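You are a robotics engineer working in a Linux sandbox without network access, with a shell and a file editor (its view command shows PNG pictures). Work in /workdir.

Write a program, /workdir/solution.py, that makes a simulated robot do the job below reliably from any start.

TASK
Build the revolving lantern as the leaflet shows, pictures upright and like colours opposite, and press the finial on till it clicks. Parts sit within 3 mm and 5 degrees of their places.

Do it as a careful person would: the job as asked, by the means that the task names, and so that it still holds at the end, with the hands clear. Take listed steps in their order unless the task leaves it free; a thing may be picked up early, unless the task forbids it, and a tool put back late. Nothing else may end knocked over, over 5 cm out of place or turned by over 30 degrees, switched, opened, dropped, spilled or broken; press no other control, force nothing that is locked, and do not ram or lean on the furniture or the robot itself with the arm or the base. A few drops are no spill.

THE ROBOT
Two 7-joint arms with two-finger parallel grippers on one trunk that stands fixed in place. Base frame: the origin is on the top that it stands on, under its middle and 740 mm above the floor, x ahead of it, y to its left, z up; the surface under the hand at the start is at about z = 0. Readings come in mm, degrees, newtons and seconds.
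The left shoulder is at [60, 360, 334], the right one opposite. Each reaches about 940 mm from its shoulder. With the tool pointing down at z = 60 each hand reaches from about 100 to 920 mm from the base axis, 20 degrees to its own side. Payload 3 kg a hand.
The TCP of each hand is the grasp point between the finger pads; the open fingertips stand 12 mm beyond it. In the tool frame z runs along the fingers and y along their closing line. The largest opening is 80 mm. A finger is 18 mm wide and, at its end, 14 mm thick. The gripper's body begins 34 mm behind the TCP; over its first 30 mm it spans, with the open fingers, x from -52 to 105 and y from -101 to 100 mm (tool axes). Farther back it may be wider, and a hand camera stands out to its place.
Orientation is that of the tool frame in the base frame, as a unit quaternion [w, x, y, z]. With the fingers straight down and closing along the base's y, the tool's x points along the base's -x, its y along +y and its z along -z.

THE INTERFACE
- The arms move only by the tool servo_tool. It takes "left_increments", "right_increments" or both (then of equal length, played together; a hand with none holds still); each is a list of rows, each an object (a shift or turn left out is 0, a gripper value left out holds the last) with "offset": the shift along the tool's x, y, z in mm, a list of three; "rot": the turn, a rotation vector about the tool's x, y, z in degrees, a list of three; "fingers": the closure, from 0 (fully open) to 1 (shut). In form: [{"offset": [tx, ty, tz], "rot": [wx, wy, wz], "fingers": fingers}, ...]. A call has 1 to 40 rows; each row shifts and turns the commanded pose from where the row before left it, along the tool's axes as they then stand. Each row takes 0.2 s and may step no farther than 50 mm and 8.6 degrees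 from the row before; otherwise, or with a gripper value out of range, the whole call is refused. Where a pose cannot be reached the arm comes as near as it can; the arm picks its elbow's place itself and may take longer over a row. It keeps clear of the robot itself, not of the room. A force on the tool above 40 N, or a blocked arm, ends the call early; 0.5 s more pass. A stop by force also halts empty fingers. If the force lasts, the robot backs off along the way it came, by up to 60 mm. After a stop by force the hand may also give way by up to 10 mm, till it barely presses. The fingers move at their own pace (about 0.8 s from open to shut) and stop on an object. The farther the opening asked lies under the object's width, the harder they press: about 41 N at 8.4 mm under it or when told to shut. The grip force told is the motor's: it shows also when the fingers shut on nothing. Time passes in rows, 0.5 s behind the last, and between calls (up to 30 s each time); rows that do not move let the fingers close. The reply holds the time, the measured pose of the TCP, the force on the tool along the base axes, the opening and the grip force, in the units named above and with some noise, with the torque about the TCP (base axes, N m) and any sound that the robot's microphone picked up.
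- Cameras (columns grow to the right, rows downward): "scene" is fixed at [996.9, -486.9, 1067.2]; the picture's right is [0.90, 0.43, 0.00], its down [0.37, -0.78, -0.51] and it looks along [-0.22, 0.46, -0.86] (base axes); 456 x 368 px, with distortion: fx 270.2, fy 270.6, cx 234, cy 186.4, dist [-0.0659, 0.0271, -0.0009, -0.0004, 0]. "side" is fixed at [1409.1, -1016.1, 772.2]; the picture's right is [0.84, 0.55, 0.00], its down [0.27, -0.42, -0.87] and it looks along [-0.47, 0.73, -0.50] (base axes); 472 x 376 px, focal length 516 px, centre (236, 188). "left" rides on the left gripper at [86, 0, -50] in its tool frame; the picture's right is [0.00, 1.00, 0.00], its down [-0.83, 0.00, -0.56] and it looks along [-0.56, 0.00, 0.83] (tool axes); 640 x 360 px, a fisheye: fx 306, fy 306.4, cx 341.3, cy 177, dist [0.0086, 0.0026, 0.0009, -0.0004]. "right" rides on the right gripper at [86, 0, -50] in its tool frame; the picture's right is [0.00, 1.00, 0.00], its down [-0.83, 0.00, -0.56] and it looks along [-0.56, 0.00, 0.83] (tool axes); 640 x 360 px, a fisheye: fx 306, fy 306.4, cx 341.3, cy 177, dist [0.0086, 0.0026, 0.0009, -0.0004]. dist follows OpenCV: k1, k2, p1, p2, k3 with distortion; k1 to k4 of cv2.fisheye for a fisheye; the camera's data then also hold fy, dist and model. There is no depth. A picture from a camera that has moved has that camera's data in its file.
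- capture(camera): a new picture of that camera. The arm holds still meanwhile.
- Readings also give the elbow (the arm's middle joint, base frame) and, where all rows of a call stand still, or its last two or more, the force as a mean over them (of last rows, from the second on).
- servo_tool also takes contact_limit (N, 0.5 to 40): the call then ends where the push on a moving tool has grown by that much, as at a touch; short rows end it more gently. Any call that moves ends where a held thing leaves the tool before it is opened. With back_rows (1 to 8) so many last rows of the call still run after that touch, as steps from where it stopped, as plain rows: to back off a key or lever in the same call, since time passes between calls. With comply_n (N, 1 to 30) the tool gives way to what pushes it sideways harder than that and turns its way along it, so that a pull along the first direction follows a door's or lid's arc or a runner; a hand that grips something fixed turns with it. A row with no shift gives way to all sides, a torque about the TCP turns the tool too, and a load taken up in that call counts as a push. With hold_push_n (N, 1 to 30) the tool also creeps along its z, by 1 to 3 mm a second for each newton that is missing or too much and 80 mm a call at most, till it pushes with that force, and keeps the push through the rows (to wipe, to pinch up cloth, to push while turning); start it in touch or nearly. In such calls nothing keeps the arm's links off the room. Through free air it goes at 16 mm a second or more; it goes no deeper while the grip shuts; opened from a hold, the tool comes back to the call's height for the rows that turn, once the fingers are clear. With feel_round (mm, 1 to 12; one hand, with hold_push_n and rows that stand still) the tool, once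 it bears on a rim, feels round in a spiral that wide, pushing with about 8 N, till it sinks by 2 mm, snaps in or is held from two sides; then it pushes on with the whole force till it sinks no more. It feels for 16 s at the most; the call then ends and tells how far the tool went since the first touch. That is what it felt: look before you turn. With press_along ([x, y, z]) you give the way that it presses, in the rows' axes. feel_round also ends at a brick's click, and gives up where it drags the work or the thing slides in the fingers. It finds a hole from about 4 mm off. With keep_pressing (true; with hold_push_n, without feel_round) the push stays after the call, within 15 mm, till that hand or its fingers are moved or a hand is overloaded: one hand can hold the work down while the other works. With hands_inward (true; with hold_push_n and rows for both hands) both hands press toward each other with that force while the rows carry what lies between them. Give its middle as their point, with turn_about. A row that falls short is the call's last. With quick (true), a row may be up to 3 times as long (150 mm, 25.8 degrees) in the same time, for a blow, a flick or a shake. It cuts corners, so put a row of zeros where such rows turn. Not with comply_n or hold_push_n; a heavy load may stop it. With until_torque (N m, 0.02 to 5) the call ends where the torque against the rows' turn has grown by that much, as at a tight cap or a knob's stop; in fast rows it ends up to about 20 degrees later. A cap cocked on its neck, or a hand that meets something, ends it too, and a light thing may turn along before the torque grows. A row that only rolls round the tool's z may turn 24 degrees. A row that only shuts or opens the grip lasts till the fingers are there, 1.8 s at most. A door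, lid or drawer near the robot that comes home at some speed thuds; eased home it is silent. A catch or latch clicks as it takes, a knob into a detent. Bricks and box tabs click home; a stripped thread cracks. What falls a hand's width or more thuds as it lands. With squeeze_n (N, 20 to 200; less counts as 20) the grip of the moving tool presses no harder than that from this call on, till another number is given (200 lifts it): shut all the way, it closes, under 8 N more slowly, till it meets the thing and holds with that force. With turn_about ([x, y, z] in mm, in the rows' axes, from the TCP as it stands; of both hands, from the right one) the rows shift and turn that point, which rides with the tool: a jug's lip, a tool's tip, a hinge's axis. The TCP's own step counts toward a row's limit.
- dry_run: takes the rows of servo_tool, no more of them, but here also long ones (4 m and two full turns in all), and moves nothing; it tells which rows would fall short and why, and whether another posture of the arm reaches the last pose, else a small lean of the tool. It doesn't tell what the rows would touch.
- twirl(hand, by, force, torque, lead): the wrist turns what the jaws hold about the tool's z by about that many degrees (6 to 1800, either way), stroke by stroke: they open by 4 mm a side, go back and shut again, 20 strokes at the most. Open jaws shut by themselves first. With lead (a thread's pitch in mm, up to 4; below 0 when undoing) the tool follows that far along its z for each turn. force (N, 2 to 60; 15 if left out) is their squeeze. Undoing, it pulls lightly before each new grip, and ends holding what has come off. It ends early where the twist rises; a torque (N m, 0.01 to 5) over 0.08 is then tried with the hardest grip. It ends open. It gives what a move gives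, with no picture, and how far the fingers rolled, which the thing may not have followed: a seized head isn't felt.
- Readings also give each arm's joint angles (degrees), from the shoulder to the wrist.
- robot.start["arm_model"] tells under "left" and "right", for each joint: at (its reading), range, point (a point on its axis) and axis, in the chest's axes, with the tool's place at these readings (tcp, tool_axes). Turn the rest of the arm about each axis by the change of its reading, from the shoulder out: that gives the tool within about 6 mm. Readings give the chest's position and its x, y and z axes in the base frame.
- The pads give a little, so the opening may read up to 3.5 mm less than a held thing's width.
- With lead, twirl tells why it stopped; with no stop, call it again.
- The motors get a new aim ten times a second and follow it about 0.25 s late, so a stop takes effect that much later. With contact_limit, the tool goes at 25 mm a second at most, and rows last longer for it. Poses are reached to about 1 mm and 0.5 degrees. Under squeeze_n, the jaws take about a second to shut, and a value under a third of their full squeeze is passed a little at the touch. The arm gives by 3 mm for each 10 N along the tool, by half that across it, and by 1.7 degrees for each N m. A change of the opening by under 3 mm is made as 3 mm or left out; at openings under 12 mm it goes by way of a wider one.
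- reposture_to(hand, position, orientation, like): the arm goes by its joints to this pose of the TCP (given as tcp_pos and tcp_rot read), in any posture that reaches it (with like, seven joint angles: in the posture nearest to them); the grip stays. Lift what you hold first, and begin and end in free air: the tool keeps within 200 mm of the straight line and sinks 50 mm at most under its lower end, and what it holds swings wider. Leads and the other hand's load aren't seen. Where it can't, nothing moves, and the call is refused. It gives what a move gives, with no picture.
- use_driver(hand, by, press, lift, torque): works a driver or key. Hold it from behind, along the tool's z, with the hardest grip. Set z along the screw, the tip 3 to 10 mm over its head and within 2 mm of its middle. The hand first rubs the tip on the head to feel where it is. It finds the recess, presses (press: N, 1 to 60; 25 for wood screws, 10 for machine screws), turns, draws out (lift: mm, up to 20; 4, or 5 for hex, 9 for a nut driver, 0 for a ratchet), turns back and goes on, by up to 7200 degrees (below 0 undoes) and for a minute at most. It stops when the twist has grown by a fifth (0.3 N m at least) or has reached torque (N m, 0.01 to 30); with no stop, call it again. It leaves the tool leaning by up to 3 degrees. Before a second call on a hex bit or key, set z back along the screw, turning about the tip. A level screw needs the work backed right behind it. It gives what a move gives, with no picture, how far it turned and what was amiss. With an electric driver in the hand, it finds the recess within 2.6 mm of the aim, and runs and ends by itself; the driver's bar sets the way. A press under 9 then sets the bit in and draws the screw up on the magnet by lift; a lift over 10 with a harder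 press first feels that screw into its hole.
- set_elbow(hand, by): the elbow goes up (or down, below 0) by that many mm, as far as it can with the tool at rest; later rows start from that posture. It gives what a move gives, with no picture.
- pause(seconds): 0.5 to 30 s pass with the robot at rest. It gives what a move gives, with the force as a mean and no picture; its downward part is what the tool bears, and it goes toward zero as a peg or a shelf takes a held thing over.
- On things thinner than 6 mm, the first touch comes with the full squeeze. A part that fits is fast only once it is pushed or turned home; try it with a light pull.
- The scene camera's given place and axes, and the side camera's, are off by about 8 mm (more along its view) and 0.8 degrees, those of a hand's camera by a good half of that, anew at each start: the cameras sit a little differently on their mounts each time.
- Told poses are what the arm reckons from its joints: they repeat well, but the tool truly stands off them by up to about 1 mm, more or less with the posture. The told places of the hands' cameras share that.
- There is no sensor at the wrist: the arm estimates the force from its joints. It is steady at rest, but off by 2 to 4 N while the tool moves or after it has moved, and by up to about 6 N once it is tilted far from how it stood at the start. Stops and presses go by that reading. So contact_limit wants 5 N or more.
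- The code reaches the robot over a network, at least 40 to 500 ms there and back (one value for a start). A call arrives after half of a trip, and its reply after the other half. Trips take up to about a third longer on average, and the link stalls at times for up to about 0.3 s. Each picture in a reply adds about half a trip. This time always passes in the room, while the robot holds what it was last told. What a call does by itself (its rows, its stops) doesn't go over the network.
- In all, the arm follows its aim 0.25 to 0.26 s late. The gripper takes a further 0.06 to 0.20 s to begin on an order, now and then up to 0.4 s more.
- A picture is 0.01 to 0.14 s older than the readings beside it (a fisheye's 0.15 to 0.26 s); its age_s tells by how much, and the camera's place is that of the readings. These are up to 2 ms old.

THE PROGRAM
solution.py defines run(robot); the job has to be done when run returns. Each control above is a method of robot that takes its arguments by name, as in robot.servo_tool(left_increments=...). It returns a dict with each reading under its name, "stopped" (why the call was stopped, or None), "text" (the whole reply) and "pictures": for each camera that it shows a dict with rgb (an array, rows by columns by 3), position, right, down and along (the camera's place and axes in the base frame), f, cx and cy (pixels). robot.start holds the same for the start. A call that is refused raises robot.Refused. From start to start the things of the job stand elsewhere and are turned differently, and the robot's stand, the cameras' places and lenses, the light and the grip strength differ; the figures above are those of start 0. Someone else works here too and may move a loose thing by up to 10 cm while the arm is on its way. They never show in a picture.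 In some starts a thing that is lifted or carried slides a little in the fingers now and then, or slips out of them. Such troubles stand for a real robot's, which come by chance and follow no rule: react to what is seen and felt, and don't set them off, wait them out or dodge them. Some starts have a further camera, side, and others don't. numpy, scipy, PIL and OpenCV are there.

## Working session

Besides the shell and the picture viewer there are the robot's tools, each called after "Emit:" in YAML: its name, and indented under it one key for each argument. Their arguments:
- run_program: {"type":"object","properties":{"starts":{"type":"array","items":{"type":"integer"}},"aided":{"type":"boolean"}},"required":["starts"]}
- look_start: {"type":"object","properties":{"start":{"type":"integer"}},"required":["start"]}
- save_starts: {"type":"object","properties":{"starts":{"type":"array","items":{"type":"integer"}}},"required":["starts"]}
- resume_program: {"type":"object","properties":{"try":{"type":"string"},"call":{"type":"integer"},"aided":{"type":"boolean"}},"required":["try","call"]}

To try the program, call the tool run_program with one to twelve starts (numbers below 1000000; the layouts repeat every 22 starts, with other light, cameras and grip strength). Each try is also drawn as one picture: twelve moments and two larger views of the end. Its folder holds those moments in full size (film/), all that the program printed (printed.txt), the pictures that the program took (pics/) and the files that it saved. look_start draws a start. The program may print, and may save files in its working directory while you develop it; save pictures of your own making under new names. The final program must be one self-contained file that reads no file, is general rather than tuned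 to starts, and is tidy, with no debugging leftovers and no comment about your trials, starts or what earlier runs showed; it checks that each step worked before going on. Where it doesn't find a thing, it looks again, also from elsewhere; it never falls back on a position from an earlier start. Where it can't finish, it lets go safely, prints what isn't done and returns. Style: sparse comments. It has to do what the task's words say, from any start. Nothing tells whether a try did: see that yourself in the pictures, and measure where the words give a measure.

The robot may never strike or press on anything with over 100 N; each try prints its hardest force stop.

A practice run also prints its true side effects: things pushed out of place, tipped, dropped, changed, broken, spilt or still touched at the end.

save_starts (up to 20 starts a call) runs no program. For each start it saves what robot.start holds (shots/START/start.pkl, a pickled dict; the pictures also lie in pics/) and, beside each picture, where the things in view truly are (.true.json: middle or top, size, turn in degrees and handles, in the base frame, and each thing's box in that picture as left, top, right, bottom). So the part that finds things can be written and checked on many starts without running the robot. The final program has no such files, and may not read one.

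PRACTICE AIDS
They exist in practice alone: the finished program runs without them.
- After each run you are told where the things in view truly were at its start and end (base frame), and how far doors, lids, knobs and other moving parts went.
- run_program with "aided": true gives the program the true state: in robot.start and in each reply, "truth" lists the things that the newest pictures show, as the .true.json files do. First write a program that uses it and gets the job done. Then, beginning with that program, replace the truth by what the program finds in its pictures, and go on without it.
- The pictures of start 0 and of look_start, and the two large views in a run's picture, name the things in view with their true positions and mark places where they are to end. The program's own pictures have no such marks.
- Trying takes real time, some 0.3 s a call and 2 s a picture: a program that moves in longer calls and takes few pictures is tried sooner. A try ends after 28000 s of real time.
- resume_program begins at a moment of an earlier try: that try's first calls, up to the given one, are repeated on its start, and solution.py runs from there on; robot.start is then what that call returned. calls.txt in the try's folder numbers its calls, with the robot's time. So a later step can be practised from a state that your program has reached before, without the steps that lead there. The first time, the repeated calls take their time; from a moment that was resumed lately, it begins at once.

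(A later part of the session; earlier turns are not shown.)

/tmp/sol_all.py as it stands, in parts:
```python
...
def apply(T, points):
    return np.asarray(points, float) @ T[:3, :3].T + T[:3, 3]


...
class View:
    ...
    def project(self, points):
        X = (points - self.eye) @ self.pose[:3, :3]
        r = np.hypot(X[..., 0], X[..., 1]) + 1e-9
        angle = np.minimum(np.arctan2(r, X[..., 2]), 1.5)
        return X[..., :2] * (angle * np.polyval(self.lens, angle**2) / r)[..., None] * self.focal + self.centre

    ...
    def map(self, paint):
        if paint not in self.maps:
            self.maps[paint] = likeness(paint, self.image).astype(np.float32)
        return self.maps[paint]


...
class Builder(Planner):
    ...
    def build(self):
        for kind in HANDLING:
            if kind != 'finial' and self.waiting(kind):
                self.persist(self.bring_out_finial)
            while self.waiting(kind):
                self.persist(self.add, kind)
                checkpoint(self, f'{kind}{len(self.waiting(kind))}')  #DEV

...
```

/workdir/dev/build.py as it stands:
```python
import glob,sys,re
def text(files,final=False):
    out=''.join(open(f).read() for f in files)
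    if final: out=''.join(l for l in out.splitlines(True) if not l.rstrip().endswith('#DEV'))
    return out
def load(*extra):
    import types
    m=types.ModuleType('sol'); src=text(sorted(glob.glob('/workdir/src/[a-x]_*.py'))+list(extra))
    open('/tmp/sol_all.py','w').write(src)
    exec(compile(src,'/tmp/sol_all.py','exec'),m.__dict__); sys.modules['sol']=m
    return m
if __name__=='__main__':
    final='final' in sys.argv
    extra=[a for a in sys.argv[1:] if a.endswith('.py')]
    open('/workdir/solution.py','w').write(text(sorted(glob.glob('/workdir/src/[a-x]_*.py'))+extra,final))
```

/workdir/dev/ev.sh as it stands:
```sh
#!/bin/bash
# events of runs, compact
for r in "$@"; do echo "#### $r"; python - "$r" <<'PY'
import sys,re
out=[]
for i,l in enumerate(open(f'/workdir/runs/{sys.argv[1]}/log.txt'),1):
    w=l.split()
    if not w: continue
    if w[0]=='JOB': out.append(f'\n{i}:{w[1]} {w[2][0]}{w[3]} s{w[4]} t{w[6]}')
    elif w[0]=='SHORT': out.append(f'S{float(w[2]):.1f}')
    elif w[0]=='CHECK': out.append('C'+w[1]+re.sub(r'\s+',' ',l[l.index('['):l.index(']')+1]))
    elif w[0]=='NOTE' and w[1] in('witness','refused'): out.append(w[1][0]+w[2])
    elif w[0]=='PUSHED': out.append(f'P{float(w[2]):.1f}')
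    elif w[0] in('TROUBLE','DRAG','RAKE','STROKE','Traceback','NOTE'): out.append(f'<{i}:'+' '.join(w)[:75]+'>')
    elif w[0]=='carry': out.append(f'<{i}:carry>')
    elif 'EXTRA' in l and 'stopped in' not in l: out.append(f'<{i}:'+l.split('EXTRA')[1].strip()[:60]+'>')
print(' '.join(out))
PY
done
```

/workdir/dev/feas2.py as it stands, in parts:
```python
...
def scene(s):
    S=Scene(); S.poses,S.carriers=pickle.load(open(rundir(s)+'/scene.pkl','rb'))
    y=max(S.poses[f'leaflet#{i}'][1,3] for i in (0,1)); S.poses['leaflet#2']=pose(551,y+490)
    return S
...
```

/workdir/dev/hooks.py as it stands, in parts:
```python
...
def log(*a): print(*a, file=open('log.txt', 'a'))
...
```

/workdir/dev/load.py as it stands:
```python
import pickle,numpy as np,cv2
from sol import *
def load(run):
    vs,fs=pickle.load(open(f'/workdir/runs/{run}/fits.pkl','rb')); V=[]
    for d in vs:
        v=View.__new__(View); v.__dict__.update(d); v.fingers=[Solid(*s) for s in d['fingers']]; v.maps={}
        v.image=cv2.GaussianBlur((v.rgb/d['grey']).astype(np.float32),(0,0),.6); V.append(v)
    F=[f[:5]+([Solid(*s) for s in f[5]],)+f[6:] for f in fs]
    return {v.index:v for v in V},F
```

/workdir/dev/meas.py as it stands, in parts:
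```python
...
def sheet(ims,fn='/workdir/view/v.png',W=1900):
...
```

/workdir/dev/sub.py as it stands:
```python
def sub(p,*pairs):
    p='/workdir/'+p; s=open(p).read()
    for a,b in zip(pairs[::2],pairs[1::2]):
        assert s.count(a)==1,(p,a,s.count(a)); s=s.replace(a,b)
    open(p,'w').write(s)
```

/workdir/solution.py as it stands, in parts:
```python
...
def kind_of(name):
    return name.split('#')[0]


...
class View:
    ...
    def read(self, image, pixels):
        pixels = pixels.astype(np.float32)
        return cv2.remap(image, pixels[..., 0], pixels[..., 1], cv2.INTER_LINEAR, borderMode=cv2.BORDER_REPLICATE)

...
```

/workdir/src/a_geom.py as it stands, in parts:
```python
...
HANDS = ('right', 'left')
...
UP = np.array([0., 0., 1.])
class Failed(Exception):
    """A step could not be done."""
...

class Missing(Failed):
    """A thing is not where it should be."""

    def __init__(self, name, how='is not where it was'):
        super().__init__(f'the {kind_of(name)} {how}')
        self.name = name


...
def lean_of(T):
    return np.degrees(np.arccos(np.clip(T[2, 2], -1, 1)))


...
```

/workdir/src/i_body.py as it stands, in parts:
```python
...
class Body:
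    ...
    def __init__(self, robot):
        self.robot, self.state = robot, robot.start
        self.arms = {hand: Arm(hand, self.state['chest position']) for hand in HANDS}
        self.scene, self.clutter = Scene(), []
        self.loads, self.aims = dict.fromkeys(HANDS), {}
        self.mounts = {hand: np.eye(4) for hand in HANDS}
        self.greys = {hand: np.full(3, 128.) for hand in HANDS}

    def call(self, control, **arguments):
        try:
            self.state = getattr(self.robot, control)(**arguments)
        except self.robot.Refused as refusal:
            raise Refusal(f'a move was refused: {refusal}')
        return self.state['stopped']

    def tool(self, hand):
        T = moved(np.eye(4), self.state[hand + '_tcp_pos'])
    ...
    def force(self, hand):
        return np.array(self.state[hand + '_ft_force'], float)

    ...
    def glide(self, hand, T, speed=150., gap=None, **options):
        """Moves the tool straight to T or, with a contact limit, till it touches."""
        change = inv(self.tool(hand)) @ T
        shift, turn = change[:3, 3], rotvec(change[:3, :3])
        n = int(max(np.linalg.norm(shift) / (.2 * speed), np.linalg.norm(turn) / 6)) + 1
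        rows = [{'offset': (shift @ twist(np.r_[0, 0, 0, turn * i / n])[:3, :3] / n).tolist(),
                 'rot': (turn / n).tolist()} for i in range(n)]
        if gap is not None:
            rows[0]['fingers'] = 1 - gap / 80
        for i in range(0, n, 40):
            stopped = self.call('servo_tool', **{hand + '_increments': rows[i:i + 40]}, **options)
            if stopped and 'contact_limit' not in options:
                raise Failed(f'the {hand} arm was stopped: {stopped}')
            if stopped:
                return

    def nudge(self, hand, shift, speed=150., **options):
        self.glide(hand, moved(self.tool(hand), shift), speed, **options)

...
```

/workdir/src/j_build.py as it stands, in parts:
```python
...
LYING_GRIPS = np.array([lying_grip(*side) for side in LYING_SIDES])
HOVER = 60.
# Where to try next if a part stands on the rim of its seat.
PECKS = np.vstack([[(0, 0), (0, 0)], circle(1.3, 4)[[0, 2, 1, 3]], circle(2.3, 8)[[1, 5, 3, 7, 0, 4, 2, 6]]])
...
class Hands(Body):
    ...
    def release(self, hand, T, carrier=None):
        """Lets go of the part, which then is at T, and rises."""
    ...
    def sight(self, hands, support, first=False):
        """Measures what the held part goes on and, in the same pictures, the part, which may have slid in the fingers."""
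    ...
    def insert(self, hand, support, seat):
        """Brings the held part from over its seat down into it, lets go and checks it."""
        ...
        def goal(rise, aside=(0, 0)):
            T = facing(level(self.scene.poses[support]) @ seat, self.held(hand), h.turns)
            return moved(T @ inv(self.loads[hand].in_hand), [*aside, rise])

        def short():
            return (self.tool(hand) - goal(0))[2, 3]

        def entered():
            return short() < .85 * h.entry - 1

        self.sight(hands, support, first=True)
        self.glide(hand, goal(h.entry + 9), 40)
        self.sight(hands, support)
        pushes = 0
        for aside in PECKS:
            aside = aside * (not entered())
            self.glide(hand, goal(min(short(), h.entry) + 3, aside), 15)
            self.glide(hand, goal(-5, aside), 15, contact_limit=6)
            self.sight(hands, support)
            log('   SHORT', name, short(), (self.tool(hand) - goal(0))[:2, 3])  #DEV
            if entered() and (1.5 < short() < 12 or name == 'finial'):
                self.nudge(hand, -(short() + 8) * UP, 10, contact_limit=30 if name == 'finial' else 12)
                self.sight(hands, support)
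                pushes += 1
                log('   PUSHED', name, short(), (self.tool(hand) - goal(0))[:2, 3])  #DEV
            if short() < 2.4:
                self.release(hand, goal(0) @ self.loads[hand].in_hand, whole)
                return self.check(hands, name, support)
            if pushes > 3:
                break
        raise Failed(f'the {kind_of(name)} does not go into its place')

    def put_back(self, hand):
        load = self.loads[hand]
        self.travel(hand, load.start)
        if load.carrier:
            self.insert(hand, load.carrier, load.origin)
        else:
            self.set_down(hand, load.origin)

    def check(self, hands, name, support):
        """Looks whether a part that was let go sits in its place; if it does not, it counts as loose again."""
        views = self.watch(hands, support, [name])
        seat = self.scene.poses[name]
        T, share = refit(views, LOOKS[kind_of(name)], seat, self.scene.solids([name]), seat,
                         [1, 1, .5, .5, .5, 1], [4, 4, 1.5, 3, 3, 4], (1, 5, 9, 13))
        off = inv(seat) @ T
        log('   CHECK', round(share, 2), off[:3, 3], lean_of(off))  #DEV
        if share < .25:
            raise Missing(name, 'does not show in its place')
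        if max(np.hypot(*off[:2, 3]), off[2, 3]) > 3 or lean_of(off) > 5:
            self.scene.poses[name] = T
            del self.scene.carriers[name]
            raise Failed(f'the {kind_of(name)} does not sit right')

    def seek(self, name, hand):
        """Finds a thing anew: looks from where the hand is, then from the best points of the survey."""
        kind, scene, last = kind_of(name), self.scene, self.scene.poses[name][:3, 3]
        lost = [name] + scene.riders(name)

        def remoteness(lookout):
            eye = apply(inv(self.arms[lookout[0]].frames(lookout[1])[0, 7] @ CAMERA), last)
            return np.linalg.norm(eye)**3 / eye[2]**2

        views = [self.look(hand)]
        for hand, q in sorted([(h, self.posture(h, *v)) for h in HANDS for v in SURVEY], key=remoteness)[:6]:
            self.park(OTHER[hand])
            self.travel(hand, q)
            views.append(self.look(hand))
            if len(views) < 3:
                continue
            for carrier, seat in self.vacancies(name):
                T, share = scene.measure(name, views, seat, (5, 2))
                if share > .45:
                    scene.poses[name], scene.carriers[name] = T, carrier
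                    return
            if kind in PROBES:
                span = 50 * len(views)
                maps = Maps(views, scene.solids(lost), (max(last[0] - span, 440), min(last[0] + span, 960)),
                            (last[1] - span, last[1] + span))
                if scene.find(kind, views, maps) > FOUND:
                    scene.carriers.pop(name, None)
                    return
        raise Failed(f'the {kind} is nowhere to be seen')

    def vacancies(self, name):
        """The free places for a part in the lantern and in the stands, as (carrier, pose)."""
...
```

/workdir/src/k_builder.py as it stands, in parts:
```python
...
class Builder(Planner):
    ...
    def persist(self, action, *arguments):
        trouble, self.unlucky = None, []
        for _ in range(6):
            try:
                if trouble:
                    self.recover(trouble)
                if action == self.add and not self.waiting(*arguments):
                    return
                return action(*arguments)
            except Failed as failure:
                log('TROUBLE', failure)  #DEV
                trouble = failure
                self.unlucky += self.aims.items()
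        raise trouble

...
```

View /workdir/view/v.png

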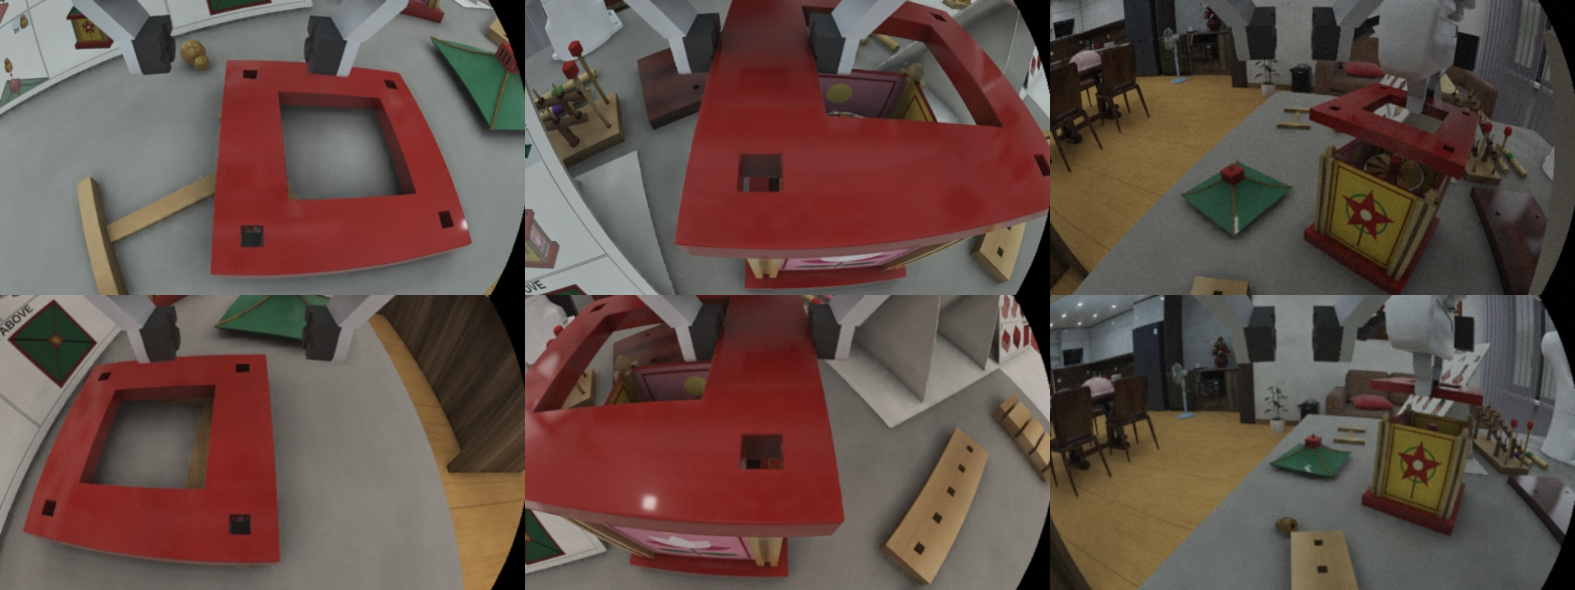

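```bash
cd /workdir; grep SCENE runs/019_start4/log.txt | grep -o "'frame': ([^)]*)"; awk '/JOB frame/{f=1} /JOB roof/{f=0} f&&/fit .* frame|TROUBLE|JOB/{print NR": "substr($0,1,150)}' runs/019_start4/log.txt | head -12; grep -l "is not where it was\|has been shifted" runs/*/log.txt
```

```text
'frame': ([826.8, -410.4, 10.1], np.float64(-2.1)
1027: JOB frame right 0 0.94 tilt 0
1035:   fit 544 frame v[113] share 0.00 d[-0.67 -0.33 -0.14  0.39  0.06  0.41] at [ 826.15 -410.66   10.06] yaw -1.7 lean 8.8
1036: TROUBLE the frame is not where it was
1047:   fit 545 frame v[114, 115, 116] share 0.10 d[ 1.29  3.18  1.14 -2.17  0.88  1.17] at [568.47  -7.1  129.22] yaw 82.2 lean 2.3
1048:   fit 546 frame v[114, 115, 116] share 0.96 d[ 3.46 -0.44 -6.49  0.19  6.17  0.88] at [ 886.31 -488.8     5.51] yaw 0.9 lean 6.2
1049:   fit 547 frame v[114, 115, 116] share 0.94 d[ 3.95 -0.11  4.31  0.6   5.93  0.83] at [ 886.8  -488.47    4.31] yaw 0.9 lean 6.0
1051: JOB frame right 0 0.77 tilt 30
1056:   fit 548 frame v[117] share 0.93 d[ 0.09 -1.05  0.33 -0.2  -0.06 -0.07] at [ 886.44 -489.85    5.82] yaw 0.8 lean 6.1
1075:   fit 552 frame v[118, 119] share 0.69 d[ 0.26 -0.15 -0.46 -0.05 -0.04  0.05] at [571.51  -8.79 169.76] yaw 170.9 lean 0.2
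1076:   fit 553 frame v[118, 119] share 0.05 d[-0.55  0.   -0.58  0.   -1.23 -0.  ] at [570.17  -8.71 154.35] yaw 170.9 lean 1.3
1077:   fit 554 frame v[118, 119] share 0.05 d[ 1.41 -0.01  0.86 -0.    1.11  0.  ] at [572.35  -9.05 156.1 ] yaw 170.9 lean 1.0
1078:   fit 555 frame v[118, 119] share 0.06 d[ 0.15 -0.   -0.27  0.    0.24  0.  ] at [571.39  -8.91 161.71] yaw 170.9 lean 0.1
runs/012_start5/log.txt
runs/016_start1/log.txt
runs/016_start5/log.txt
runs/018_start1/log.txt
runs/018_start13/log.txt
runs/018_start5/log.txt
runs/019_start0/log.txt
runs/019_start4/log.txt
```

```bash
cd /workdir; cat dev/sub.py; python - <<'E'
import sys; sys.path.insert(0,'dev')
from sub import sub
sub('src/a_geom.py','''class Missing(Failed):''','''class Lost(Failed):
    """A thing was searched for in vain."""


class Missing(Failed):''')
sub('src/i_body.py','''        self.loads, self.aims = dict.fromkeys(HANDS), {}
''','''        self.loads, self.aims, self.clicked = dict.fromkeys(HANDS), {}, False
''','''        return self.state['stopped']

    def tool''','''        self.clicked |= any(sound in str(self.state.get('heard')) for sound in ('snap', 'click'))
        return self.state['stopped']

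    def tool''','''            if stopped:
                return

    def nudge(self, hand, shift, speed=150., **options):
        self.glide(''','''            if stopped:
                return stopped

    def nudge(self, hand, shift, speed=150., **options):
        return self.glide(''')
sub('src/j_build.py','''        self.sight(hands, support)
        pushes = 0
        for aside in PECKS:
            aside = aside * (not entered())
            self.glide(hand, goal(min(short(), h.entry) + 3, aside), 15)
            self.glide(hand, goal(-5, aside), 15, contact_limit=6)
            self.sight(hands, support)
            log('   SHORT', name, short(), (self.tool(hand) - goal(0))[:2, 3])  #DEV
            if entered() and (1.5 < short() < 12 or name == 'finial'):
                self.nudge(hand, -(short() + 8) * UP, 10, contact_limit=30 if name == 'finial' else 12)
                self.sight(hands, support)
                pushes += 1
                log('   PUSHED', name, short(), (self.tool(hand) - goal(0))[:2, 3])  #DEV
            if short() < 2.4:
                self.release(hand, goal(0) @ self.loads[hand].in_hand, whole)
                return self.check(hands, name, support)
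            if pushes > 3:
                break
        raise Failed(f'the {kind_of(name)} does not go into its place')
''','''        self.sight(hands, support)
        drop, pushes, self.clicked = 2 * (name in UNPRESSED), 0, False
        for attempt, aside in enumerate(PECKS):
            aside = aside * (not entered())
            self.glide(hand, goal(min(short(), h.entry) + 3, aside), 15)
            self.glide(hand, goal(drop or -5, aside), 15, contact_limit=6)
            self.sight(hands, support)
            log('   SHORT', name, short(), (self.tool(hand) - goal(0))[:2, 3])  #DEV
            if entered() and name == 'finial':
                self.press(hand)
                pushes += 2
            elif entered() and 1.5 < short() < 12 and not drop:
                self.nudge(hand, -(short() + 8) * UP, 10, contact_limit=12)
                self.sight(hands, support)
                pushes += 1
                log('   PUSHED', name, short(), (self.tool(hand) - goal(0))[:2, 3])  #DEV
            strained = attempt < 2 and np.linalg.norm((self.tool(hand) - goal(0))[:2, 3]) > 2
            if self.clicked if name == 'finial' else short() < drop + 2.4 and not strained:
                self.release(hand, goal(0) @ self.loads[hand].in_hand, whole)
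                return self.check(hands, name, support)
            if pushes > 3:
                break
        raise Failed(f'the {kind_of(name)} does not go into its place')

    def press(self, hand):
        """Presses the held part down, harder and harder, till it clicks; then takes the load off."""
        depth = 0
        while not self.clicked and depth < 24:
            if self.nudge(hand, -3 * UP, 10, contact_limit=40):
                return
            depth += 3
            log('NOTE press', self.force(hand)[2], self.clicked)  #DEV
        self.nudge(hand, max(depth - 2, 0) * UP, 20)
''','''HOVER = 60.
''','''# These would tilt or spring out if they were pressed, so they are let go just short of home.
UNPRESSED = ('spindle', 'drum')
HOVER = 60.
''','''        if share < .25:
            raise Missing(name, 'does not show in its place')
        if max(np.hypot(*off[:2, 3]), off[2, 3]) > 3 or lean_of(off) > 5:
''','''        if share < .25:
            del self.scene.carriers[name]
            raise Missing(name, 'does not show in its place')
        if name != 'finial' and (max(np.hypot(*off[:2, 3]), off[2, 3]) > 3 or lean_of(off) > 5):
''','''        raise Failed(f'the {kind} is nowhere to be seen')

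    def vac''','''        raise Lost(f'the {kind} is nowhere to be seen')

    def vac''')
sub('src/k_builder.py','''            except Failed as failure:
                log('TROUBLE', failure)  #DEV
''','''            except Lost:
                raise
            except Failed as failure:
                log('TROUBLE', failure)  #DEV
''')
E
python dev/build.py dev/hooks.py dev/x3.py; python -c "import ast;ast.parse(open('solution.py').read())"
```

```text
def sub(p,*pairs):
    p='/workdir/'+p; s=open(p).read()
    for a,b in zip(pairs[::2],pairs[1::2]):
        assert s.count(a)==1,(p,a,s.count(a)); s=s.replace(a,b)
    open(p,'w').write(s)
```

Emit:
run_program:
  starts: [28,29,30,31,32,33,34,37]

```text
start 28: the program ran to its end; ended at 880 s after 567 calls; force stops 0; side effects: none; picture: runs/020_start28/film.png
truly, at the start (base frame, mm): lantern base middle [654.0, 48.0, 11.0], turned 61.0 degrees; lantern light middle [859.0, -20.0, 9.0], turned -86.0 degrees; spindle middle [731.0, 197.0, 47.0], turned 90.0 degrees; paper drum middle [835.0, 261.0, 36.0], turned -163.0 degrees; grooved post middle [731.0, 237.0, 73.0], turned 90.0 degrees; grooved post middle [730.0, 277.0, 73.0], turned 90.0 degrees; grooved post middle [730.0, 317.0, 73.0], turned 90.0 degrees; grooved post middle [730.0, 357.0, 73.0], turned 90.0 degrees; yellow lantern panel middle [849.0, 464.0, 63.0], turned 99.0 degrees; pink lantern panel middle [816.0, 459.0, 63.0], turned 99.0 degrees; yellow lantern panel middle [778.0, 452.0, 63.0], turned 99.0 degrees; pink lantern panel middle [741.0, 446.0, 63.0], turned 99.0 degrees; top frame middle [771.0, -359.0, 14.0], turned 98.0 degrees; lantern roof middle [778.0, -159.0, 31.0], turned 89.0 degrees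; finial middle [862.0, 88.0, 9.0], turned -146.0 degrees; lantern leaflet middle [551.0, -330.0, 133.0], turned 90.0 degrees
truly, at the end (base frame, mm): lantern base middle [654.0, 48.0, 11.0], turned 61.0 degrees; lantern light middle [655.0, 48.0, 27.0], turned -86.0 degrees; paper drum middle [655.0, 47.0, 87.0], turned -159.0 degrees; grooved post middle [582.0, 27.0, 73.0], turned 61.0 degrees; grooved post middle [675.0, -24.0, 73.0], turned 62.0 degrees; grooved post middle [633.0, 120.0, 73.0], turned 60.0 degrees; grooved post middle [726.0, 69.0, 73.0], turned 151.0 degrees; yellow lantern panel middle [700.0, 22.0, 73.0], turned 61.0 degrees; pink lantern panel middle [680.0, 94.0, 73.0], turned 151.0 degrees; yellow lantern panel middle [607.0, 74.0, 73.0], turned 61.0 degrees; pink lantern panel middle [628.0, 1.0, 73.0], turned -29.0 degrees; top frame middle [654.0, 48.0, 134.0], turned 151.0 degrees; lantern roof middle [655.0, 47.0, 163.0], turned 151.0 degrees; finial middle [655.0, 47.0, 201.0], turned 46.0 degrees; xylophone leaflet middle [559.0, 430.0, 133.0], turned -90.0 degrees; lantern leaflet middle [551.0, -330.0, 133.0], turned 90.0 degrees
The lantern is built.

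start 29: the program ran to its end; ended at 1122 s after 659 calls; force stops 0; side effects: none; picture: runs/020_start29/film.png
truly, at the start (base frame, mm): lantern base middle [584.0, -95.0, 11.0], turned 8.0 degrees; lantern light middle [890.0, 124.0, 9.0], turned -115.0 degrees; spindle middle [701.0, 46.0, 47.0], turned 89.0 degrees; paper drum middle [911.0, -147.0, 36.0], turned -145.0 degrees; grooved post middle [702.0, 86.0, 73.0], turned 89.0 degrees; grooved post middle [703.0, 126.0, 73.0], turned 89.0 degrees; grooved post middle [703.0, 166.0, 73.0], turned 89.0 degrees; grooved post middle [704.0, 206.0, 73.0], turned 89.0 degrees; yellow lantern panel middle [872.0, 308.0, 63.0], turned 86.0 degrees; pink lantern panel middle [839.0, 310.0, 63.0], turned 86.0 degrees; yellow lantern panel middle [801.0, 312.0, 63.0], turned 86.0 degrees; pink lantern panel middle [763.0, 315.0, 63.0], turned 86.0 degrees; top frame middle [751.0, -462.0, 18.0], turned 64.0 degrees; lantern roof middle [751.0, -154.0, 31.0], turned 98.0 degrees; finial middle [776.0, 1.0, 9.0], turned -17.0 degrees; lantern leaflet middle [541.0, -445.0, 133.0], turned 90.0 degrees
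truly, at the end (base frame, mm): lantern base middle [584.0, -94.0, 11.0], turned 8.0 degrees; lantern light middle [585.0, -93.0, 27.0], turned 61.0 degrees; spindle middle [584.0, -93.0, 65.0], turned 128.0 degrees; paper drum middle [585.0, -93.0, 87.0], turned -34.0 degrees; grooved post middle [644.0, -140.0, 73.0], turned 8.0 degrees; grooved post middle [524.0, -48.0, 73.0], turned 8.0 degrees; grooved post middle [539.0, -154.0, 73.0], turned -82.0 degrees; grooved post middle [629.0, -34.0, 73.0], turned 98.0 degrees; yellow lantern panel middle [531.0, -101.0, 73.0], turned 98.0 degrees; pink lantern panel middle [591.0, -146.0, 73.0], turned 8.0 degrees; yellow lantern panel middle [636.0, -87.0, 73.0], turned -82.0 degrees; pink lantern panel middle [577.0, -41.0, 73.0], turned -172.0 degrees; top frame middle [584.0, -94.0, 134.0], turned 98.0 degrees; lantern roof middle [585.0, -94.0, 163.0], turned 98.0 degrees; finial middle [585.0, -94.0, 201.0], turned 173.0 degrees; lantern leaflet middle [542.0, -444.0, 133.0], turned 90.0 degrees
The lantern is built.

start 30: the program ran to its end; ended at 204 s after 127 calls; force stops 0; side effects: none; picture: runs/020_start30/film.png
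truly, at the start (base frame, mm): lantern base middle [622.0, 99.0, 11.0], turned -119.0 degrees; lantern light middle [808.0, 253.0, 9.0], turned 117.0 degrees; spindle middle [706.0, 237.0, 47.0], turned 86.0 degrees; paper drum middle [837.0, 93.0, 36.0], turned -167.0 degrees; grooved post middle [709.0, 277.0, 73.0], turned 86.0 degrees; grooved post middle [712.0, 317.0, 73.0], turned 86.0 degrees; grooved post middle [715.0, 357.0, 73.0], turned 86.0 degrees; grooved post middle [718.0, 397.0, 73.0], turned 86.0 degrees; yellow lantern panel middle [897.0, 400.0, 63.0], turned 92.0 degrees; pink lantern panel middle [863.0, 398.0, 63.0], turned 92.0 degrees; yellow lantern panel middle [825.0, 397.0, 63.0], turned 92.0 degrees; pink lantern panel middle [787.0, 395.0, 63.0], turned 92.0 degrees; top frame middle [779.0, -351.0, 14.0], turned 159.0 degrees; lantern roof middle [796.0, -88.0, 31.0], turned 95.0 degrees; finial middle [749.0, 46.0, 9.0], turned 131.0 degrees; lantern leaflet middle [551.0, -288.0, 133.0], turned 89.0 degrees
truly, at the end (base frame, mm): lantern base middle [622.0, 99.0, 11.0], turned -119.0 degrees; lantern light middle [646.0, 102.0, 31.0], turned 81.0 degrees; spindle middle [671.0, 106.0, 69.0], turned 114.0 degrees; paper drum middle [837.0, 93.0, 36.0], turned -167.0 degrees; grooved post middle [709.0, 277.0, 73.0], turned 86.0 degrees; grooved post middle [712.0, 317.0, 73.0], turned 86.0 degrees; grooved post middle [715.0, 357.0, 73.0], turned 86.0 degrees; grooved post middle [718.0, 397.0, 73.0], turned 86.0 degrees; yellow lantern panel middle [897.0, 400.0, 63.0], turned 92.0 degrees; pink lantern panel middle [863.0, 398.0, 63.0], turned 92.0 degrees; yellow lantern panel middle [825.0, 397.0, 63.0], turned 92.0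 degrees; pink lantern panel middle [787.0, 395.0, 63.0], turned 92.0 degrees; top frame middle [779.0, -351.0, 14.0], turned 159.0 degrees; lantern roof middle [796.0, -88.0, 31.0], turned 95.0 degrees; finial middle [749.0, 46.0, 9.0], turned 131.0 degrees; xylophone leaflet middle [559.0, 480.0, 133.0], turned -90.0 degrees
Not finished, since the spindle is nowhere to be seen. Not built in: spindle, drum, post, panel, frame, roof, finial.

start 31: the program ran to its end; ended at 479 s after 255 calls; force stops 0; side effects: none; picture: runs/020_start31/film.png
truly, at the start (base frame, mm): lantern base middle [701.0, -13.0, 11.0], turned 84.0 degrees; lantern light middle [891.0, 448.0, 9.0], turned -101.0 degrees; spindle middle [736.0, 113.0, 47.0], turned 99.0 degrees; paper drum middle [866.0, 14.0, 36.0], turned 85.0 degrees; grooved post middle [729.0, 153.0, 73.0], turned 99.0 degrees; grooved post middle [722.0, 192.0, 73.0], turned 99.0 degrees; grooved post middle [716.0, 232.0, 73.0], turned 99.0 degrees; grooved post middle [709.0, 271.0, 73.0], turned 99.0 degrees; yellow lantern panel middle [818.0, 427.0, 63.0], turned 94.0 degrees; pink lantern panel middle [784.0, 424.0, 63.0], turned 94.0 degrees; yellow lantern panel middle [746.0, 422.0, 63.0], turned 94.0 degrees; pink lantern panel middle [708.0, 419.0, 63.0], turned 94.0 degrees; top frame middle [795.0, -424.0, 15.0], turned -60.0 degrees; lantern roof middle [747.0, -178.0, 31.0], turned 94.0 degrees; finial middle [903.0, -174.0, 9.0], turned 35.0 degrees; lantern leaflet middle [551.0, -380.0, 133.0], turned 90.0 degrees
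truly, at the end (base frame, mm): lantern base middle [701.0, -13.0, 11.0], turned 84.0 degrees; lantern light middle [700.0, -11.0, 29.0], turned -101.0 degrees; spindle middle [683.0, -106.0, 6.0], turned -68.0 degrees; paper drum middle [866.0, 14.0, 36.0], turned 85.0 degrees; grooved post middle [730.0, 151.0, 73.0], turned 99.0 degrees; grooved post middle [723.0, 191.0, 73.0], turned 99.0 degrees; grooved post middle [716.0, 230.0, 73.0], turned 99.0 degrees; grooved post middle [709.0, 270.0, 73.0], turned 99.0 degrees; yellow lantern panel middle [818.0, 427.0, 63.0], turned 94.0 degrees; pink lantern panel middle [784.0, 424.0, 63.0], turned 94.0 degrees; yellow lantern panel middle [746.0, 422.0, 63.0], turned 94.0 degrees; pink lantern panel middle [708.0, 419.0, 63.0], turned 94.0 degrees; top frame middle [795.0, -424.0, 15.0], turned -60.0 degrees; lantern roof middle [747.0, -178.0, 31.0], turned 94.0 degrees; finial middle [547.0, -62.0, 9.0], turned -96.0 degrees; xylophone leaflet middle [559.0, 380.0, 133.0], turned -90.0 degrees
Not finished, since the spindle is nowhere to be seen. Not built in: spindle, drum, post, panel, frame, roof, finial.

start 32: the program ran to its end; ended at 807 s after 552 calls; force stops 0; side effects: none; picture: runs/020_start32/film.png
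truly, at the start (base frame, mm): lantern base middle [670.0, -1.0, 11.0], turned -83.0 degrees; lantern light middle [829.0, 327.0, 9.0], turned 37.0 degrees; spindle middle [709.0, 134.0, 47.0], turned 83.0 degrees; paper drum middle [837.0, 229.0, 36.0], turned -146.0 degrees; grooved post middle [714.0, 173.0, 73.0], turned 83.0 degrees; grooved post middle [719.0, 213.0, 73.0], turned 83.0 degrees; grooved post middle [724.0, 253.0, 73.0], turned 83.0 degrees; grooved post middle [729.0, 292.0, 73.0], turned 83.0 degrees; yellow lantern panel middle [873.0, 449.0, 63.0], turned 103.0 degrees; pink lantern panel middle [840.0, 442.0, 63.0], turned 103.0 degrees; yellow lantern panel middle [803.0, 433.0, 63.0], turned 103.0 degrees; pink lantern panel middle [766.0, 425.0, 63.0], turned 103.0 degrees; top frame middle [838.0, -428.0, 14.0], turned -94.0 degrees; lantern roof middle [743.0, -201.0, 31.0], turned 89.0 degrees; finial middle [900.0, -238.0, 9.0], turned 71.0 degrees; beater middle [405.0, -194.0, 63.0], turned -90.0 degrees
truly, at the end (base frame, mm): lantern base middle [670.0, -1.0, 11.0], turned -84.0 degrees; lantern light middle [670.0, 0.0, 27.0], turned 108.0 degrees; spindle middle [670.0, 0.0, 65.0], turned 128.0 degrees; paper drum middle [670.0, 0.0, 87.0], turned 161.0 degrees; grooved post middle [612.0, 47.0, 73.0], turned 6.0 degrees; grooved post middle [623.0, -59.0, 73.0], turned 6.0 degrees; grooved post middle [717.0, 58.0, 73.0], turned 6.0 degrees; grooved post middle [729.0, -48.0, 73.0], turned -84.0 degrees; yellow lantern panel middle [617.0, -6.0, 73.0], turned -84.0 degrees; pink lantern panel middle [665.0, 52.0, 73.0], turned -174.0 degrees; yellow lantern panel middle [723.0, 5.0, 73.0], turned -84.0 degrees; pink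 lantern panel middle [676.0, -54.0, 73.0], turned -174.0 degrees; top frame middle [671.0, 0.0, 134.0], turned -84.0 degrees; lantern roof middle [671.0, 0.0, 163.0], turned 96.0 degrees; finial middle [671.0, 0.0, 201.0], turned -99.0 degrees; xylophone leaflet middle [559.0, 380.0, 133.0], turned -90.0 degrees
The lantern is built.

start 33: the program ran to its end; ended at 311 s after 203 calls; force stops 0; side effects: none; picture: runs/020_start33/film.png
truly, at the start (base frame, mm): lantern base middle [700.0, -4.0, 11.0], turned 83.0 degrees; lantern light middle [890.0, 178.0, 9.0], turned -149.0 degrees; spindle middle [780.0, 156.0, 47.0], turned 99.0 degrees; paper drum middle [882.0, 290.0, 36.0], turned 148.0 degrees; grooved post middle [774.0, 195.0, 73.0], turned 99.0 degrees; grooved post middle [768.0, 235.0, 73.0], turned 99.0 degrees; grooved post middle [762.0, 274.0, 73.0], turned 99.0 degrees; grooved post middle [756.0, 314.0, 73.0], turned 99.0 degrees; yellow lantern panel middle [831.0, 402.0, 63.0], turned 90.0 degrees; pink lantern panel middle [797.0, 402.0, 63.0], turned 90.0 degrees; yellow lantern panel middle [759.0, 402.0, 63.0], turned 90.0 degrees; pink lantern panel middle [721.0, 403.0, 63.0], turned 90.0 degrees; top frame middle [795.0, -473.0, 13.0], turned 22.0 degrees; lantern roof middle [748.0, -184.0, 31.0], turned 91.0 degrees; finial middle [572.0, 96.0, 9.0], turned -172.0 degrees; beater middle [405.0, -194.0, 63.0], turned -90.0 degrees
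truly, at the end (base frame, mm): lantern base middle [701.0, -4.0, 11.0], turned 83.0 degrees; lantern light middle [700.0, -4.0, 27.0], turned -102.0 degrees; spindle middle [723.0, 61.0, 22.0], turned -18.0 degrees; paper drum middle [882.0, 290.0, 36.0], turned 148.0 degrees; grooved post middle [775.0, 197.0, 73.0], turned 99.0 degrees; grooved post middle [768.0, 236.0, 73.0], turned 99.0 degrees; grooved post middle [762.0, 275.0, 73.0], turned 99.0 degrees; grooved post middle [756.0, 315.0, 73.0], turned 99.0 degrees; yellow lantern panel middle [831.0, 402.0, 63.0], turned 90.0 degrees; pink lantern panel middle [797.0, 402.0, 63.0], turned 90.0 degrees; yellow lantern panel middle [759.0, 402.0, 63.0], turned 90.0 degrees; pink lantern panel middle [721.0, 403.0, 63.0], turned 90.0 degrees; top frame middle [795.0, -473.0, 13.0], turned 22.0 degrees; lantern roof middle [748.0, -184.0, 31.0], turned 91.0 degrees; finial middle [572.0, 96.0, 9.0], turned -172.0 degrees; xylophone leaflet middle [559.0, 380.0, 133.0], turned -90.0 degrees
Not finished, since the spindle is nowhere to be seen. Not built in: spindle, drum, post, panel, frame, roof, finial.

start 34: the program ran to its end; ended at 562 s after 355 calls; force stops 0; side effects: none; picture: runs/020_start34/film.png
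truly, at the start (base frame, mm): lantern base middle [629.0, -18.0, 11.0], turned -173.0 degrees; lantern light middle [839.0, 212.0, 9.0], turned -17.0 degrees; spindle middle [748.0, 125.0, 47.0], turned 95.0 degrees; paper drum middle [802.0, 28.0, 36.0], turned -88.0 degrees; grooved post middle [744.0, 164.0, 73.0], turned 95.0 degrees; grooved post middle [741.0, 204.0, 73.0], turned 95.0 degrees; grooved post middle [737.0, 244.0, 73.0], turned 95.0 degrees; grooved post middle [733.0, 284.0, 73.0], turned 95.0 degrees; yellow lantern panel middle [825.0, 415.0, 63.0], turned 77.0 degrees; pink lantern panel middle [793.0, 423.0, 63.0], turned 77.0 degrees; yellow lantern panel middle [756.0, 432.0, 63.0], turned 77.0 degrees; pink lantern panel middle [719.0, 441.0, 63.0], turned 77.0 degrees; top frame middle [807.0, -346.0, 18.0], turned -172.0 degrees; lantern roof middle [770.0, -184.0, 31.0], turned 89.0 degrees; finial middle [876.0, 89.0, 9.0], turned 126.0 degrees; lantern leaflet middle [556.0, -367.0, 133.0], turned 92.0 degrees
truly, at the end (base frame, mm): lantern base middle [628.0, -18.0, 11.0], turned -173.0 degrees; lantern light middle [628.0, -18.0, 27.0], turned -47.0 degrees; spindle middle [628.0, -18.0, 65.0], turned 157.0 degrees; paper drum middle [628.0, -18.0, 87.0], turned 173.0 degrees; grooved post middle [674.0, 41.0, 73.0], turned 96.0 degrees; grooved post middle [570.0, 29.0, 73.0], turned 97.0 degrees; grooved post middle [582.0, -76.0, 73.0], turned 97.0 degrees; grooved post middle [687.0, -64.0, 73.0], turned -173.0 degrees; yellow lantern panel middle [857.0, 408.0, 62.0], turned 77.0 degrees; pink lantern panel middle [812.0, 419.0, 62.0], turned 77.0 degrees; yellow lantern panel middle [783.0, 426.0, 62.0], turned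 77.0 degrees; pink lantern panel middle [680.0, -12.0, 73.0], turned 97.0 degrees; top frame middle [807.0, -346.0, 18.0], turned -172.0 degrees; lantern roof middle [832.0, -139.0, 31.0], turned 90.0 degrees; finial middle [876.0, 89.0, 9.0], turned 126.0 degrees; xylophone leaflet middle [559.0, 380.0, 133.0], turned -90.0 degrees
Not finished, since the panel is nowhere to be seen. Not built in: panel, frame, roof, finial.

start 37: the program ran to its end; ended at 239 s after 136 calls; force stops 0; side effects: none; picture: runs/020_start37/film.png
truly, at the start (base frame, mm): lantern base middle [617.0, -154.0, 11.0], turned 112.0 degrees; lantern light middle [819.0, 7.0, 9.0], turned -92.0 degrees; spindle middle [727.0, -8.0, 47.0], turned 91.0 degrees; paper drum middle [875.0, 158.0, 36.0], turned 42.0 degrees; grooved post middle [727.0, 32.0, 73.0], turned 91.0 degrees; grooved post middle [726.0, 72.0, 73.0], turned 91.0 degrees; grooved post middle [725.0, 112.0, 73.0], turned 91.0 degrees; grooved post middle [725.0, 152.0, 73.0], turned 91.0 degrees; yellow lantern panel middle [843.0, 327.0, 63.0], turned 100.0 degrees; pink lantern panel middle [810.0, 321.0, 63.0], turned 100.0 degrees; yellow lantern panel middle [772.0, 314.0, 63.0], turned 100.0 degrees; pink lantern panel middle [735.0, 307.0, 63.0], turned 100.0 degrees; top frame middle [820.0, -532.0, 14.0], turned -151.0 degrees; lantern roof middle [816.0, -187.0, 31.0], turned -116.0 degrees; finial middle [820.0, -58.0, 9.0], turned 89.0 degrees; gift box leaflet middle [551.0, 720.0, 133.0], turned 90.0 degrees
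truly, at the end (base frame, mm): lantern base middle [618.0, -154.0, 11.0], turned 112.0 degrees; lantern light middle [619.0, -152.0, 30.0], turned -71.0 degrees; spindle middle [502.0, -260.0, 6.0], turned 99.0 degrees; paper drum middle [875.0, 158.0, 36.0], turned 42.0 degrees; grooved post middle [727.0, 32.0, 73.0], turned 91.0 degrees; grooved post middle [726.0, 72.0, 73.0], turned 91.0 degrees; grooved post middle [725.0, 112.0, 73.0], turned 91.0 degrees; grooved post middle [725.0, 152.0, 73.0], turned 91.0 degrees; yellow lantern panel middle [843.0, 327.0, 63.0], turned 100.0 degrees; pink lantern panel middle [810.0, 321.0, 63.0], turned 100.0 degrees; yellow lantern panel middle [772.0, 314.0, 63.0], turned 100.0 degrees; pink lantern panel middle [735.0, 307.0, 63.0], turned 100.0 degrees; top frame middle [820.0, -532.0, 14.0], turned -151.0 degrees; lantern roof middle [816.0, -187.0, 31.0], turned -116.0 degrees; finial middle [820.0, -58.0, 9.0], turned 89.0 degrees; lantern leaflet middle [578.0, -486.0, 133.0], turned 93.0 degrees
Not finished, since the spindle is nowhere to be seen. Not built in: spindle, drum, post, panel, frame, roof, finial.
```

```bash
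cd /workdir; dev/ev.sh 020_start{30,31,33,37} | cut -c1-600; dev/ev.sh 020_start34 | tail -3 | cut -c1-700; dev/ev.sh 020_start{28,29,32} | grep -E "####|finial|TROUBLE|slid|spindle|drum" | cut -c1-420
```

```text
#### 020_start30

45:light l0 s0.86 t-10 w0.63 S0.6 C0.7[-0.23 0.29 0.1 ] 
126:spindle l0 s0.76 t30 w0.81 S1.5 C0.03[ 0.07 0.07 -0.04] <209:TROUBLE the spindle does not show in its place>
#### 020_start31
<44:RAKE finial 0.14066624728965102 ('right', 'post#0') 1> <59:STROKE 0.32062292619052346 0.2794660410579447 [ 929.78 -172.95 2.5 ] [-38.6> r3 w0.49 S-0.6 C0.67[ 0.52 0.18 -0.12] <157:carry> <183:RAKE light 0.13000100068380596 ('left', 'post#0') 15> <202:STROKE 0.234668805934468 0.1836535693596496 [908.42 418.83 2.5 ] [-57.5 99.> w0.51 S0.1 C0.61[-0.38 -0.03 0.09] 
293:light l0 s0.67 t20 w0.6 S0.1 C0.81[-0.06 -0.12 -0.05] 
379:spindle l0 s0.83 t-10 w0.6 S2.1 C0.03[ 0.4 -0.21 -0.02] <461:TROUBLE the spindle does not show in its place>
#### 020_start33
<45:RAKE light 0.2063470707129919 ('left', 'post#0') 15> <59:STROKE 0.31988773068335696 0.2915243044180663 [898.57 209.52 2.5 ] [-10.35 > w0.41 S0.4 C0.45[ 0.02 -0.25 -0.11] 
147:light l0 s0.45 t-30 w0.55 S0.9 C0.64[0.21 0.02 0.05] 
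233:spindle l0 s0.84 t-10 w0.62 S1.5 C0.16[-0.66 3.71 6.3 ] <315:TROUBLE the spindle does not show in its place> 
343:spindle l0 s0.74 t-10 <355:TROUBLE the spindle was missed>
#### 020_start37

45:light l0 s0.19 t-20 w0.35 S0.7 C0.84[-0.48 0.46 0.1 ] 
128:spindle r0 s0.83 t30 <129:TROUBLE the left arm finds no clear way> 
133:spindle r0 s0.8 t30 <134:TROUBLE the left arm finds no clear way> 
138:spindle r0 s0.8 t30 <139:TROUBLE the left arm finds no clear way> <141:{'left hand out of reach, approached as far as the arm can':> 
143:spindle r0 s0.79 t30 <144:TROUBLE the left arm finds no clear way> <146:{'left hand out of reach, approached as far as the arm can':> 
148:spindle l0 s0.79 t-20 w0.72 S2.9 C0.18[ 2.88 1.51 12.97] <230:TROUBLE the spindle does not show in its place>
581:post#0 l0 s0.96 t0 w0.46 <616:NOTE slid [ 0.1 0.1 -16.1]> S0.0 C0.82[0.54 0.35 0.09] <667:DRAG panel stand panel#1 left [23. -6. -0.] 0.48 0.008 0.96> 
696:panel#3 l3 s0.79 t25 w0.44 S-0.6 C0.88[-0.32 0.47 -0.15] 
783:panel#0 l0 s0.82 t-10 <797:TROUBLE the panel could not be reached>
#### 020_start28
45:light l0 s0.2 t-40 <54:TROUBLE the light was missed> 
149:spindle l0 s0.75 t-20 w0.82 S1.7 C0.77[0.25 0.57 0.13] 
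233:drum l0 s0.88 t-10 w0.84 S2.8 C0.76[-0.34 -0.19 0.69] <317:DRAG post stand post#1 left [18. 0. 0.] 0.585 0.0 0.58> 
1264:finial l0 s0.79 t65 w0.43 S0.3 <1329:NOTE press 6.9 False> <1330:{'heard': 'snap'}> <1331:NOTE press 11.1 True> C0.67[-0.28 0.82 0.02]
#### 020_start29
243:spindle r0 s0.83 t30 w0.68 S1.7 C0.71[-0.02 -0.61 0.15] 
329:drum r0 s0.56 t40 w0.79 S2.2 C0.74[ 0.44 -0.71 0.85] <412:DRAG post stand post#0 right [36. -0. 0.] 0.292 0.0 0.19> 
609:post#2 l0 s0.26 t35 <627:{'the left wrist leant on something, up to 34 N': ''}> <628:TROUBLE the left arm was stopped on its way: stopped (left hand): the arm w> w0.35 S1.4 C0.86[0.04 0.18 0.04] 
1343:roof r0 s0.97 t0 w0.39 S1.1 C0.66[-0.07 0.03 0.36] <1428:carry> <1429:carry> <1453:carry> <1459:TROUBLE the finial is not where it was> 
1482:finial r0 s0.75 t65 r3 w0.33 S0.7 <1549:NOTE press 11.1 False> <1550:{'heard': 'snap'}> <1551:NOTE press 17.9 True> C0.57[-0.67 -0.04 -0.23]
#### 020_start32
128:spindle r0 s0.83 t30 w0.85 S1.5 C0.74[0.05 0.53 0.09] 
212:drum l0 s0.92 t10 w0.9 S2.9 C0.7[-0.27 -0.38 0.95] <294:DRAG post stand post#0 left [36. -4. -0.] 0.601 0.0 0.16> 
1250:finial r0 s0.65 t70 w0.38 S1.2 <1316:NOTE press 7.7 False> <1318:NOTE press 12.9 False> <1319:{'heard': 'snap'}> <1320:NOTE press 17.4 True> C0.58[-0.7 0.1 0.36]
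```

```bash
cd /workdir/dev; cat > t14.py <<'E'
import build,sys,re
build.load()
from load import *
from meas import sheet
ims=[]
kind=sys.argv[1]
for r in sys.argv[2:]:
    V,F=load(r); L=open(f'/workdir/runs/{r}/log.txt').read().split('\n')
    i=[k for k,l in enumerate(L) if 'TROUBLE the '+kind+' does not' in l][0]
    vs=[int(l.split()[1]) for l in L[:i] if l.startswith('  view')][-4:]
    T=[f for f in F if f[1]==kind and f[0][-1]==vs[1]][0][3]
    for j in vs:
        c=V[j].project(apply(T,[0,0,40])); h=int(np.clip(90*300/np.linalg.norm(V[j].eye-T[:3,3]),60,170)); w=h
        im=cv2.getRectSubPix(V[j].rgb,(2*w,2*h),tuple(map(float,c)))
        im=np.ascontiguousarray(cv2.resize(im[::-1,::-1,::-1],(380,380),interpolation=cv2.INTER_CUBIC)); cv2.putText(im,f'{r} v{j}',(3,14),0,.5,(255,0,0),2); ims.append(im)
sheet(ims,W=1600)
E
python t14.py spindle 020_start30 020_start31 020_start33 020_start37; cd ..; for s in 30 31; do awk '/JOB spindle/{f=1} /TROUBLE the spindle/{exit} f&&/servo|pause|SHORT/{print substr($0,1,140)}' runs/020_start$s/log.txt | tail -8; done
```

```text
  [89 149.2] pause l  p[622.4 100.1 119.2] F[ 0.4  2.3 -2.2] M[-0.24  0.11  0.1 ] g5.0  
  [92 151.5] servo l  p[622.6 100.2 113.3] F[ 0.4  1.7 -1. ] M[-0.2   0.14  0.15] g5.0  
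  [93 153.1] servo l {'contact_limit': 6} p[623.4  99.6  99.8] F[ 0.1  1.4 -1.3] M[-0.27 -0.12 -0.08] g5.0  
  [94 154.3] pause l  p[623.4  99.6 100. ] F[ 0.2  1.4 -1.3] M[-0.27 -0.11 -0.08] g5.0  
   SHORT spindle 1.544949969372368 [ 0.55 -0.23]
  [97 156.8] servo l  p[623.4  99.6 100. ] F[ 0.1  1.7 -1.2] M[-0.29 -0.11 -0.07] g26.0  
  [98 158.2] servo l  p[623.   99.5 145.3] F[ 0.1  2.2 -1.1] M[-0.21 -0.03  0.08] g26.0  
  [99 159.3] pause l  p[623.1  99.4 145.1] F[ 0.1  2.2 -0.9] M[-0.2  -0.03  0.08] g26.0  
  [215 416.1] pause l  p[701.1 -13.5 117.5] F[-1.3 -2.   1.6] M[-0.02 -0.19  0.03] g5.0  
  [218 419.4] servo l  p[701.2 -13.6 109.9] F[-1.1 -1.2 -0.8] M[-0.07 -0.2   0.04] g5.0  
  [219 421.3] servo l {'contact_limit': 6} p[700.6 -13.4  97.8] F[-0.9  0.1  0.7] M[-0.07 -0.28  0.14] g5.0  
  [220 422.7] pause l  p[700.6 -13.4  98.1] F[-0.9  0.1  0.6] M[-0.08 -0.28  0.13] g5.0  
   SHORT spindle 2.134401121303469 [-0.35  0.32]
  [223 426.1] servo l  p[700.6 -13.5  98. ] F[-0.7  0.3  0. ] M[-0.11 -0.24  0.12] g26.0  
  [224 427.8] servo l  p[700.7 -13.9 142.5] F[-0.1  0.2  0.4] M[-0.15 -0.06  0.05] g26.0  
  [225 429.2] pause l  p[700.8 -14.  142.4] F[-0.1  0.1  0.6] M[-0.15 -0.05  0.06] g26.0  
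```

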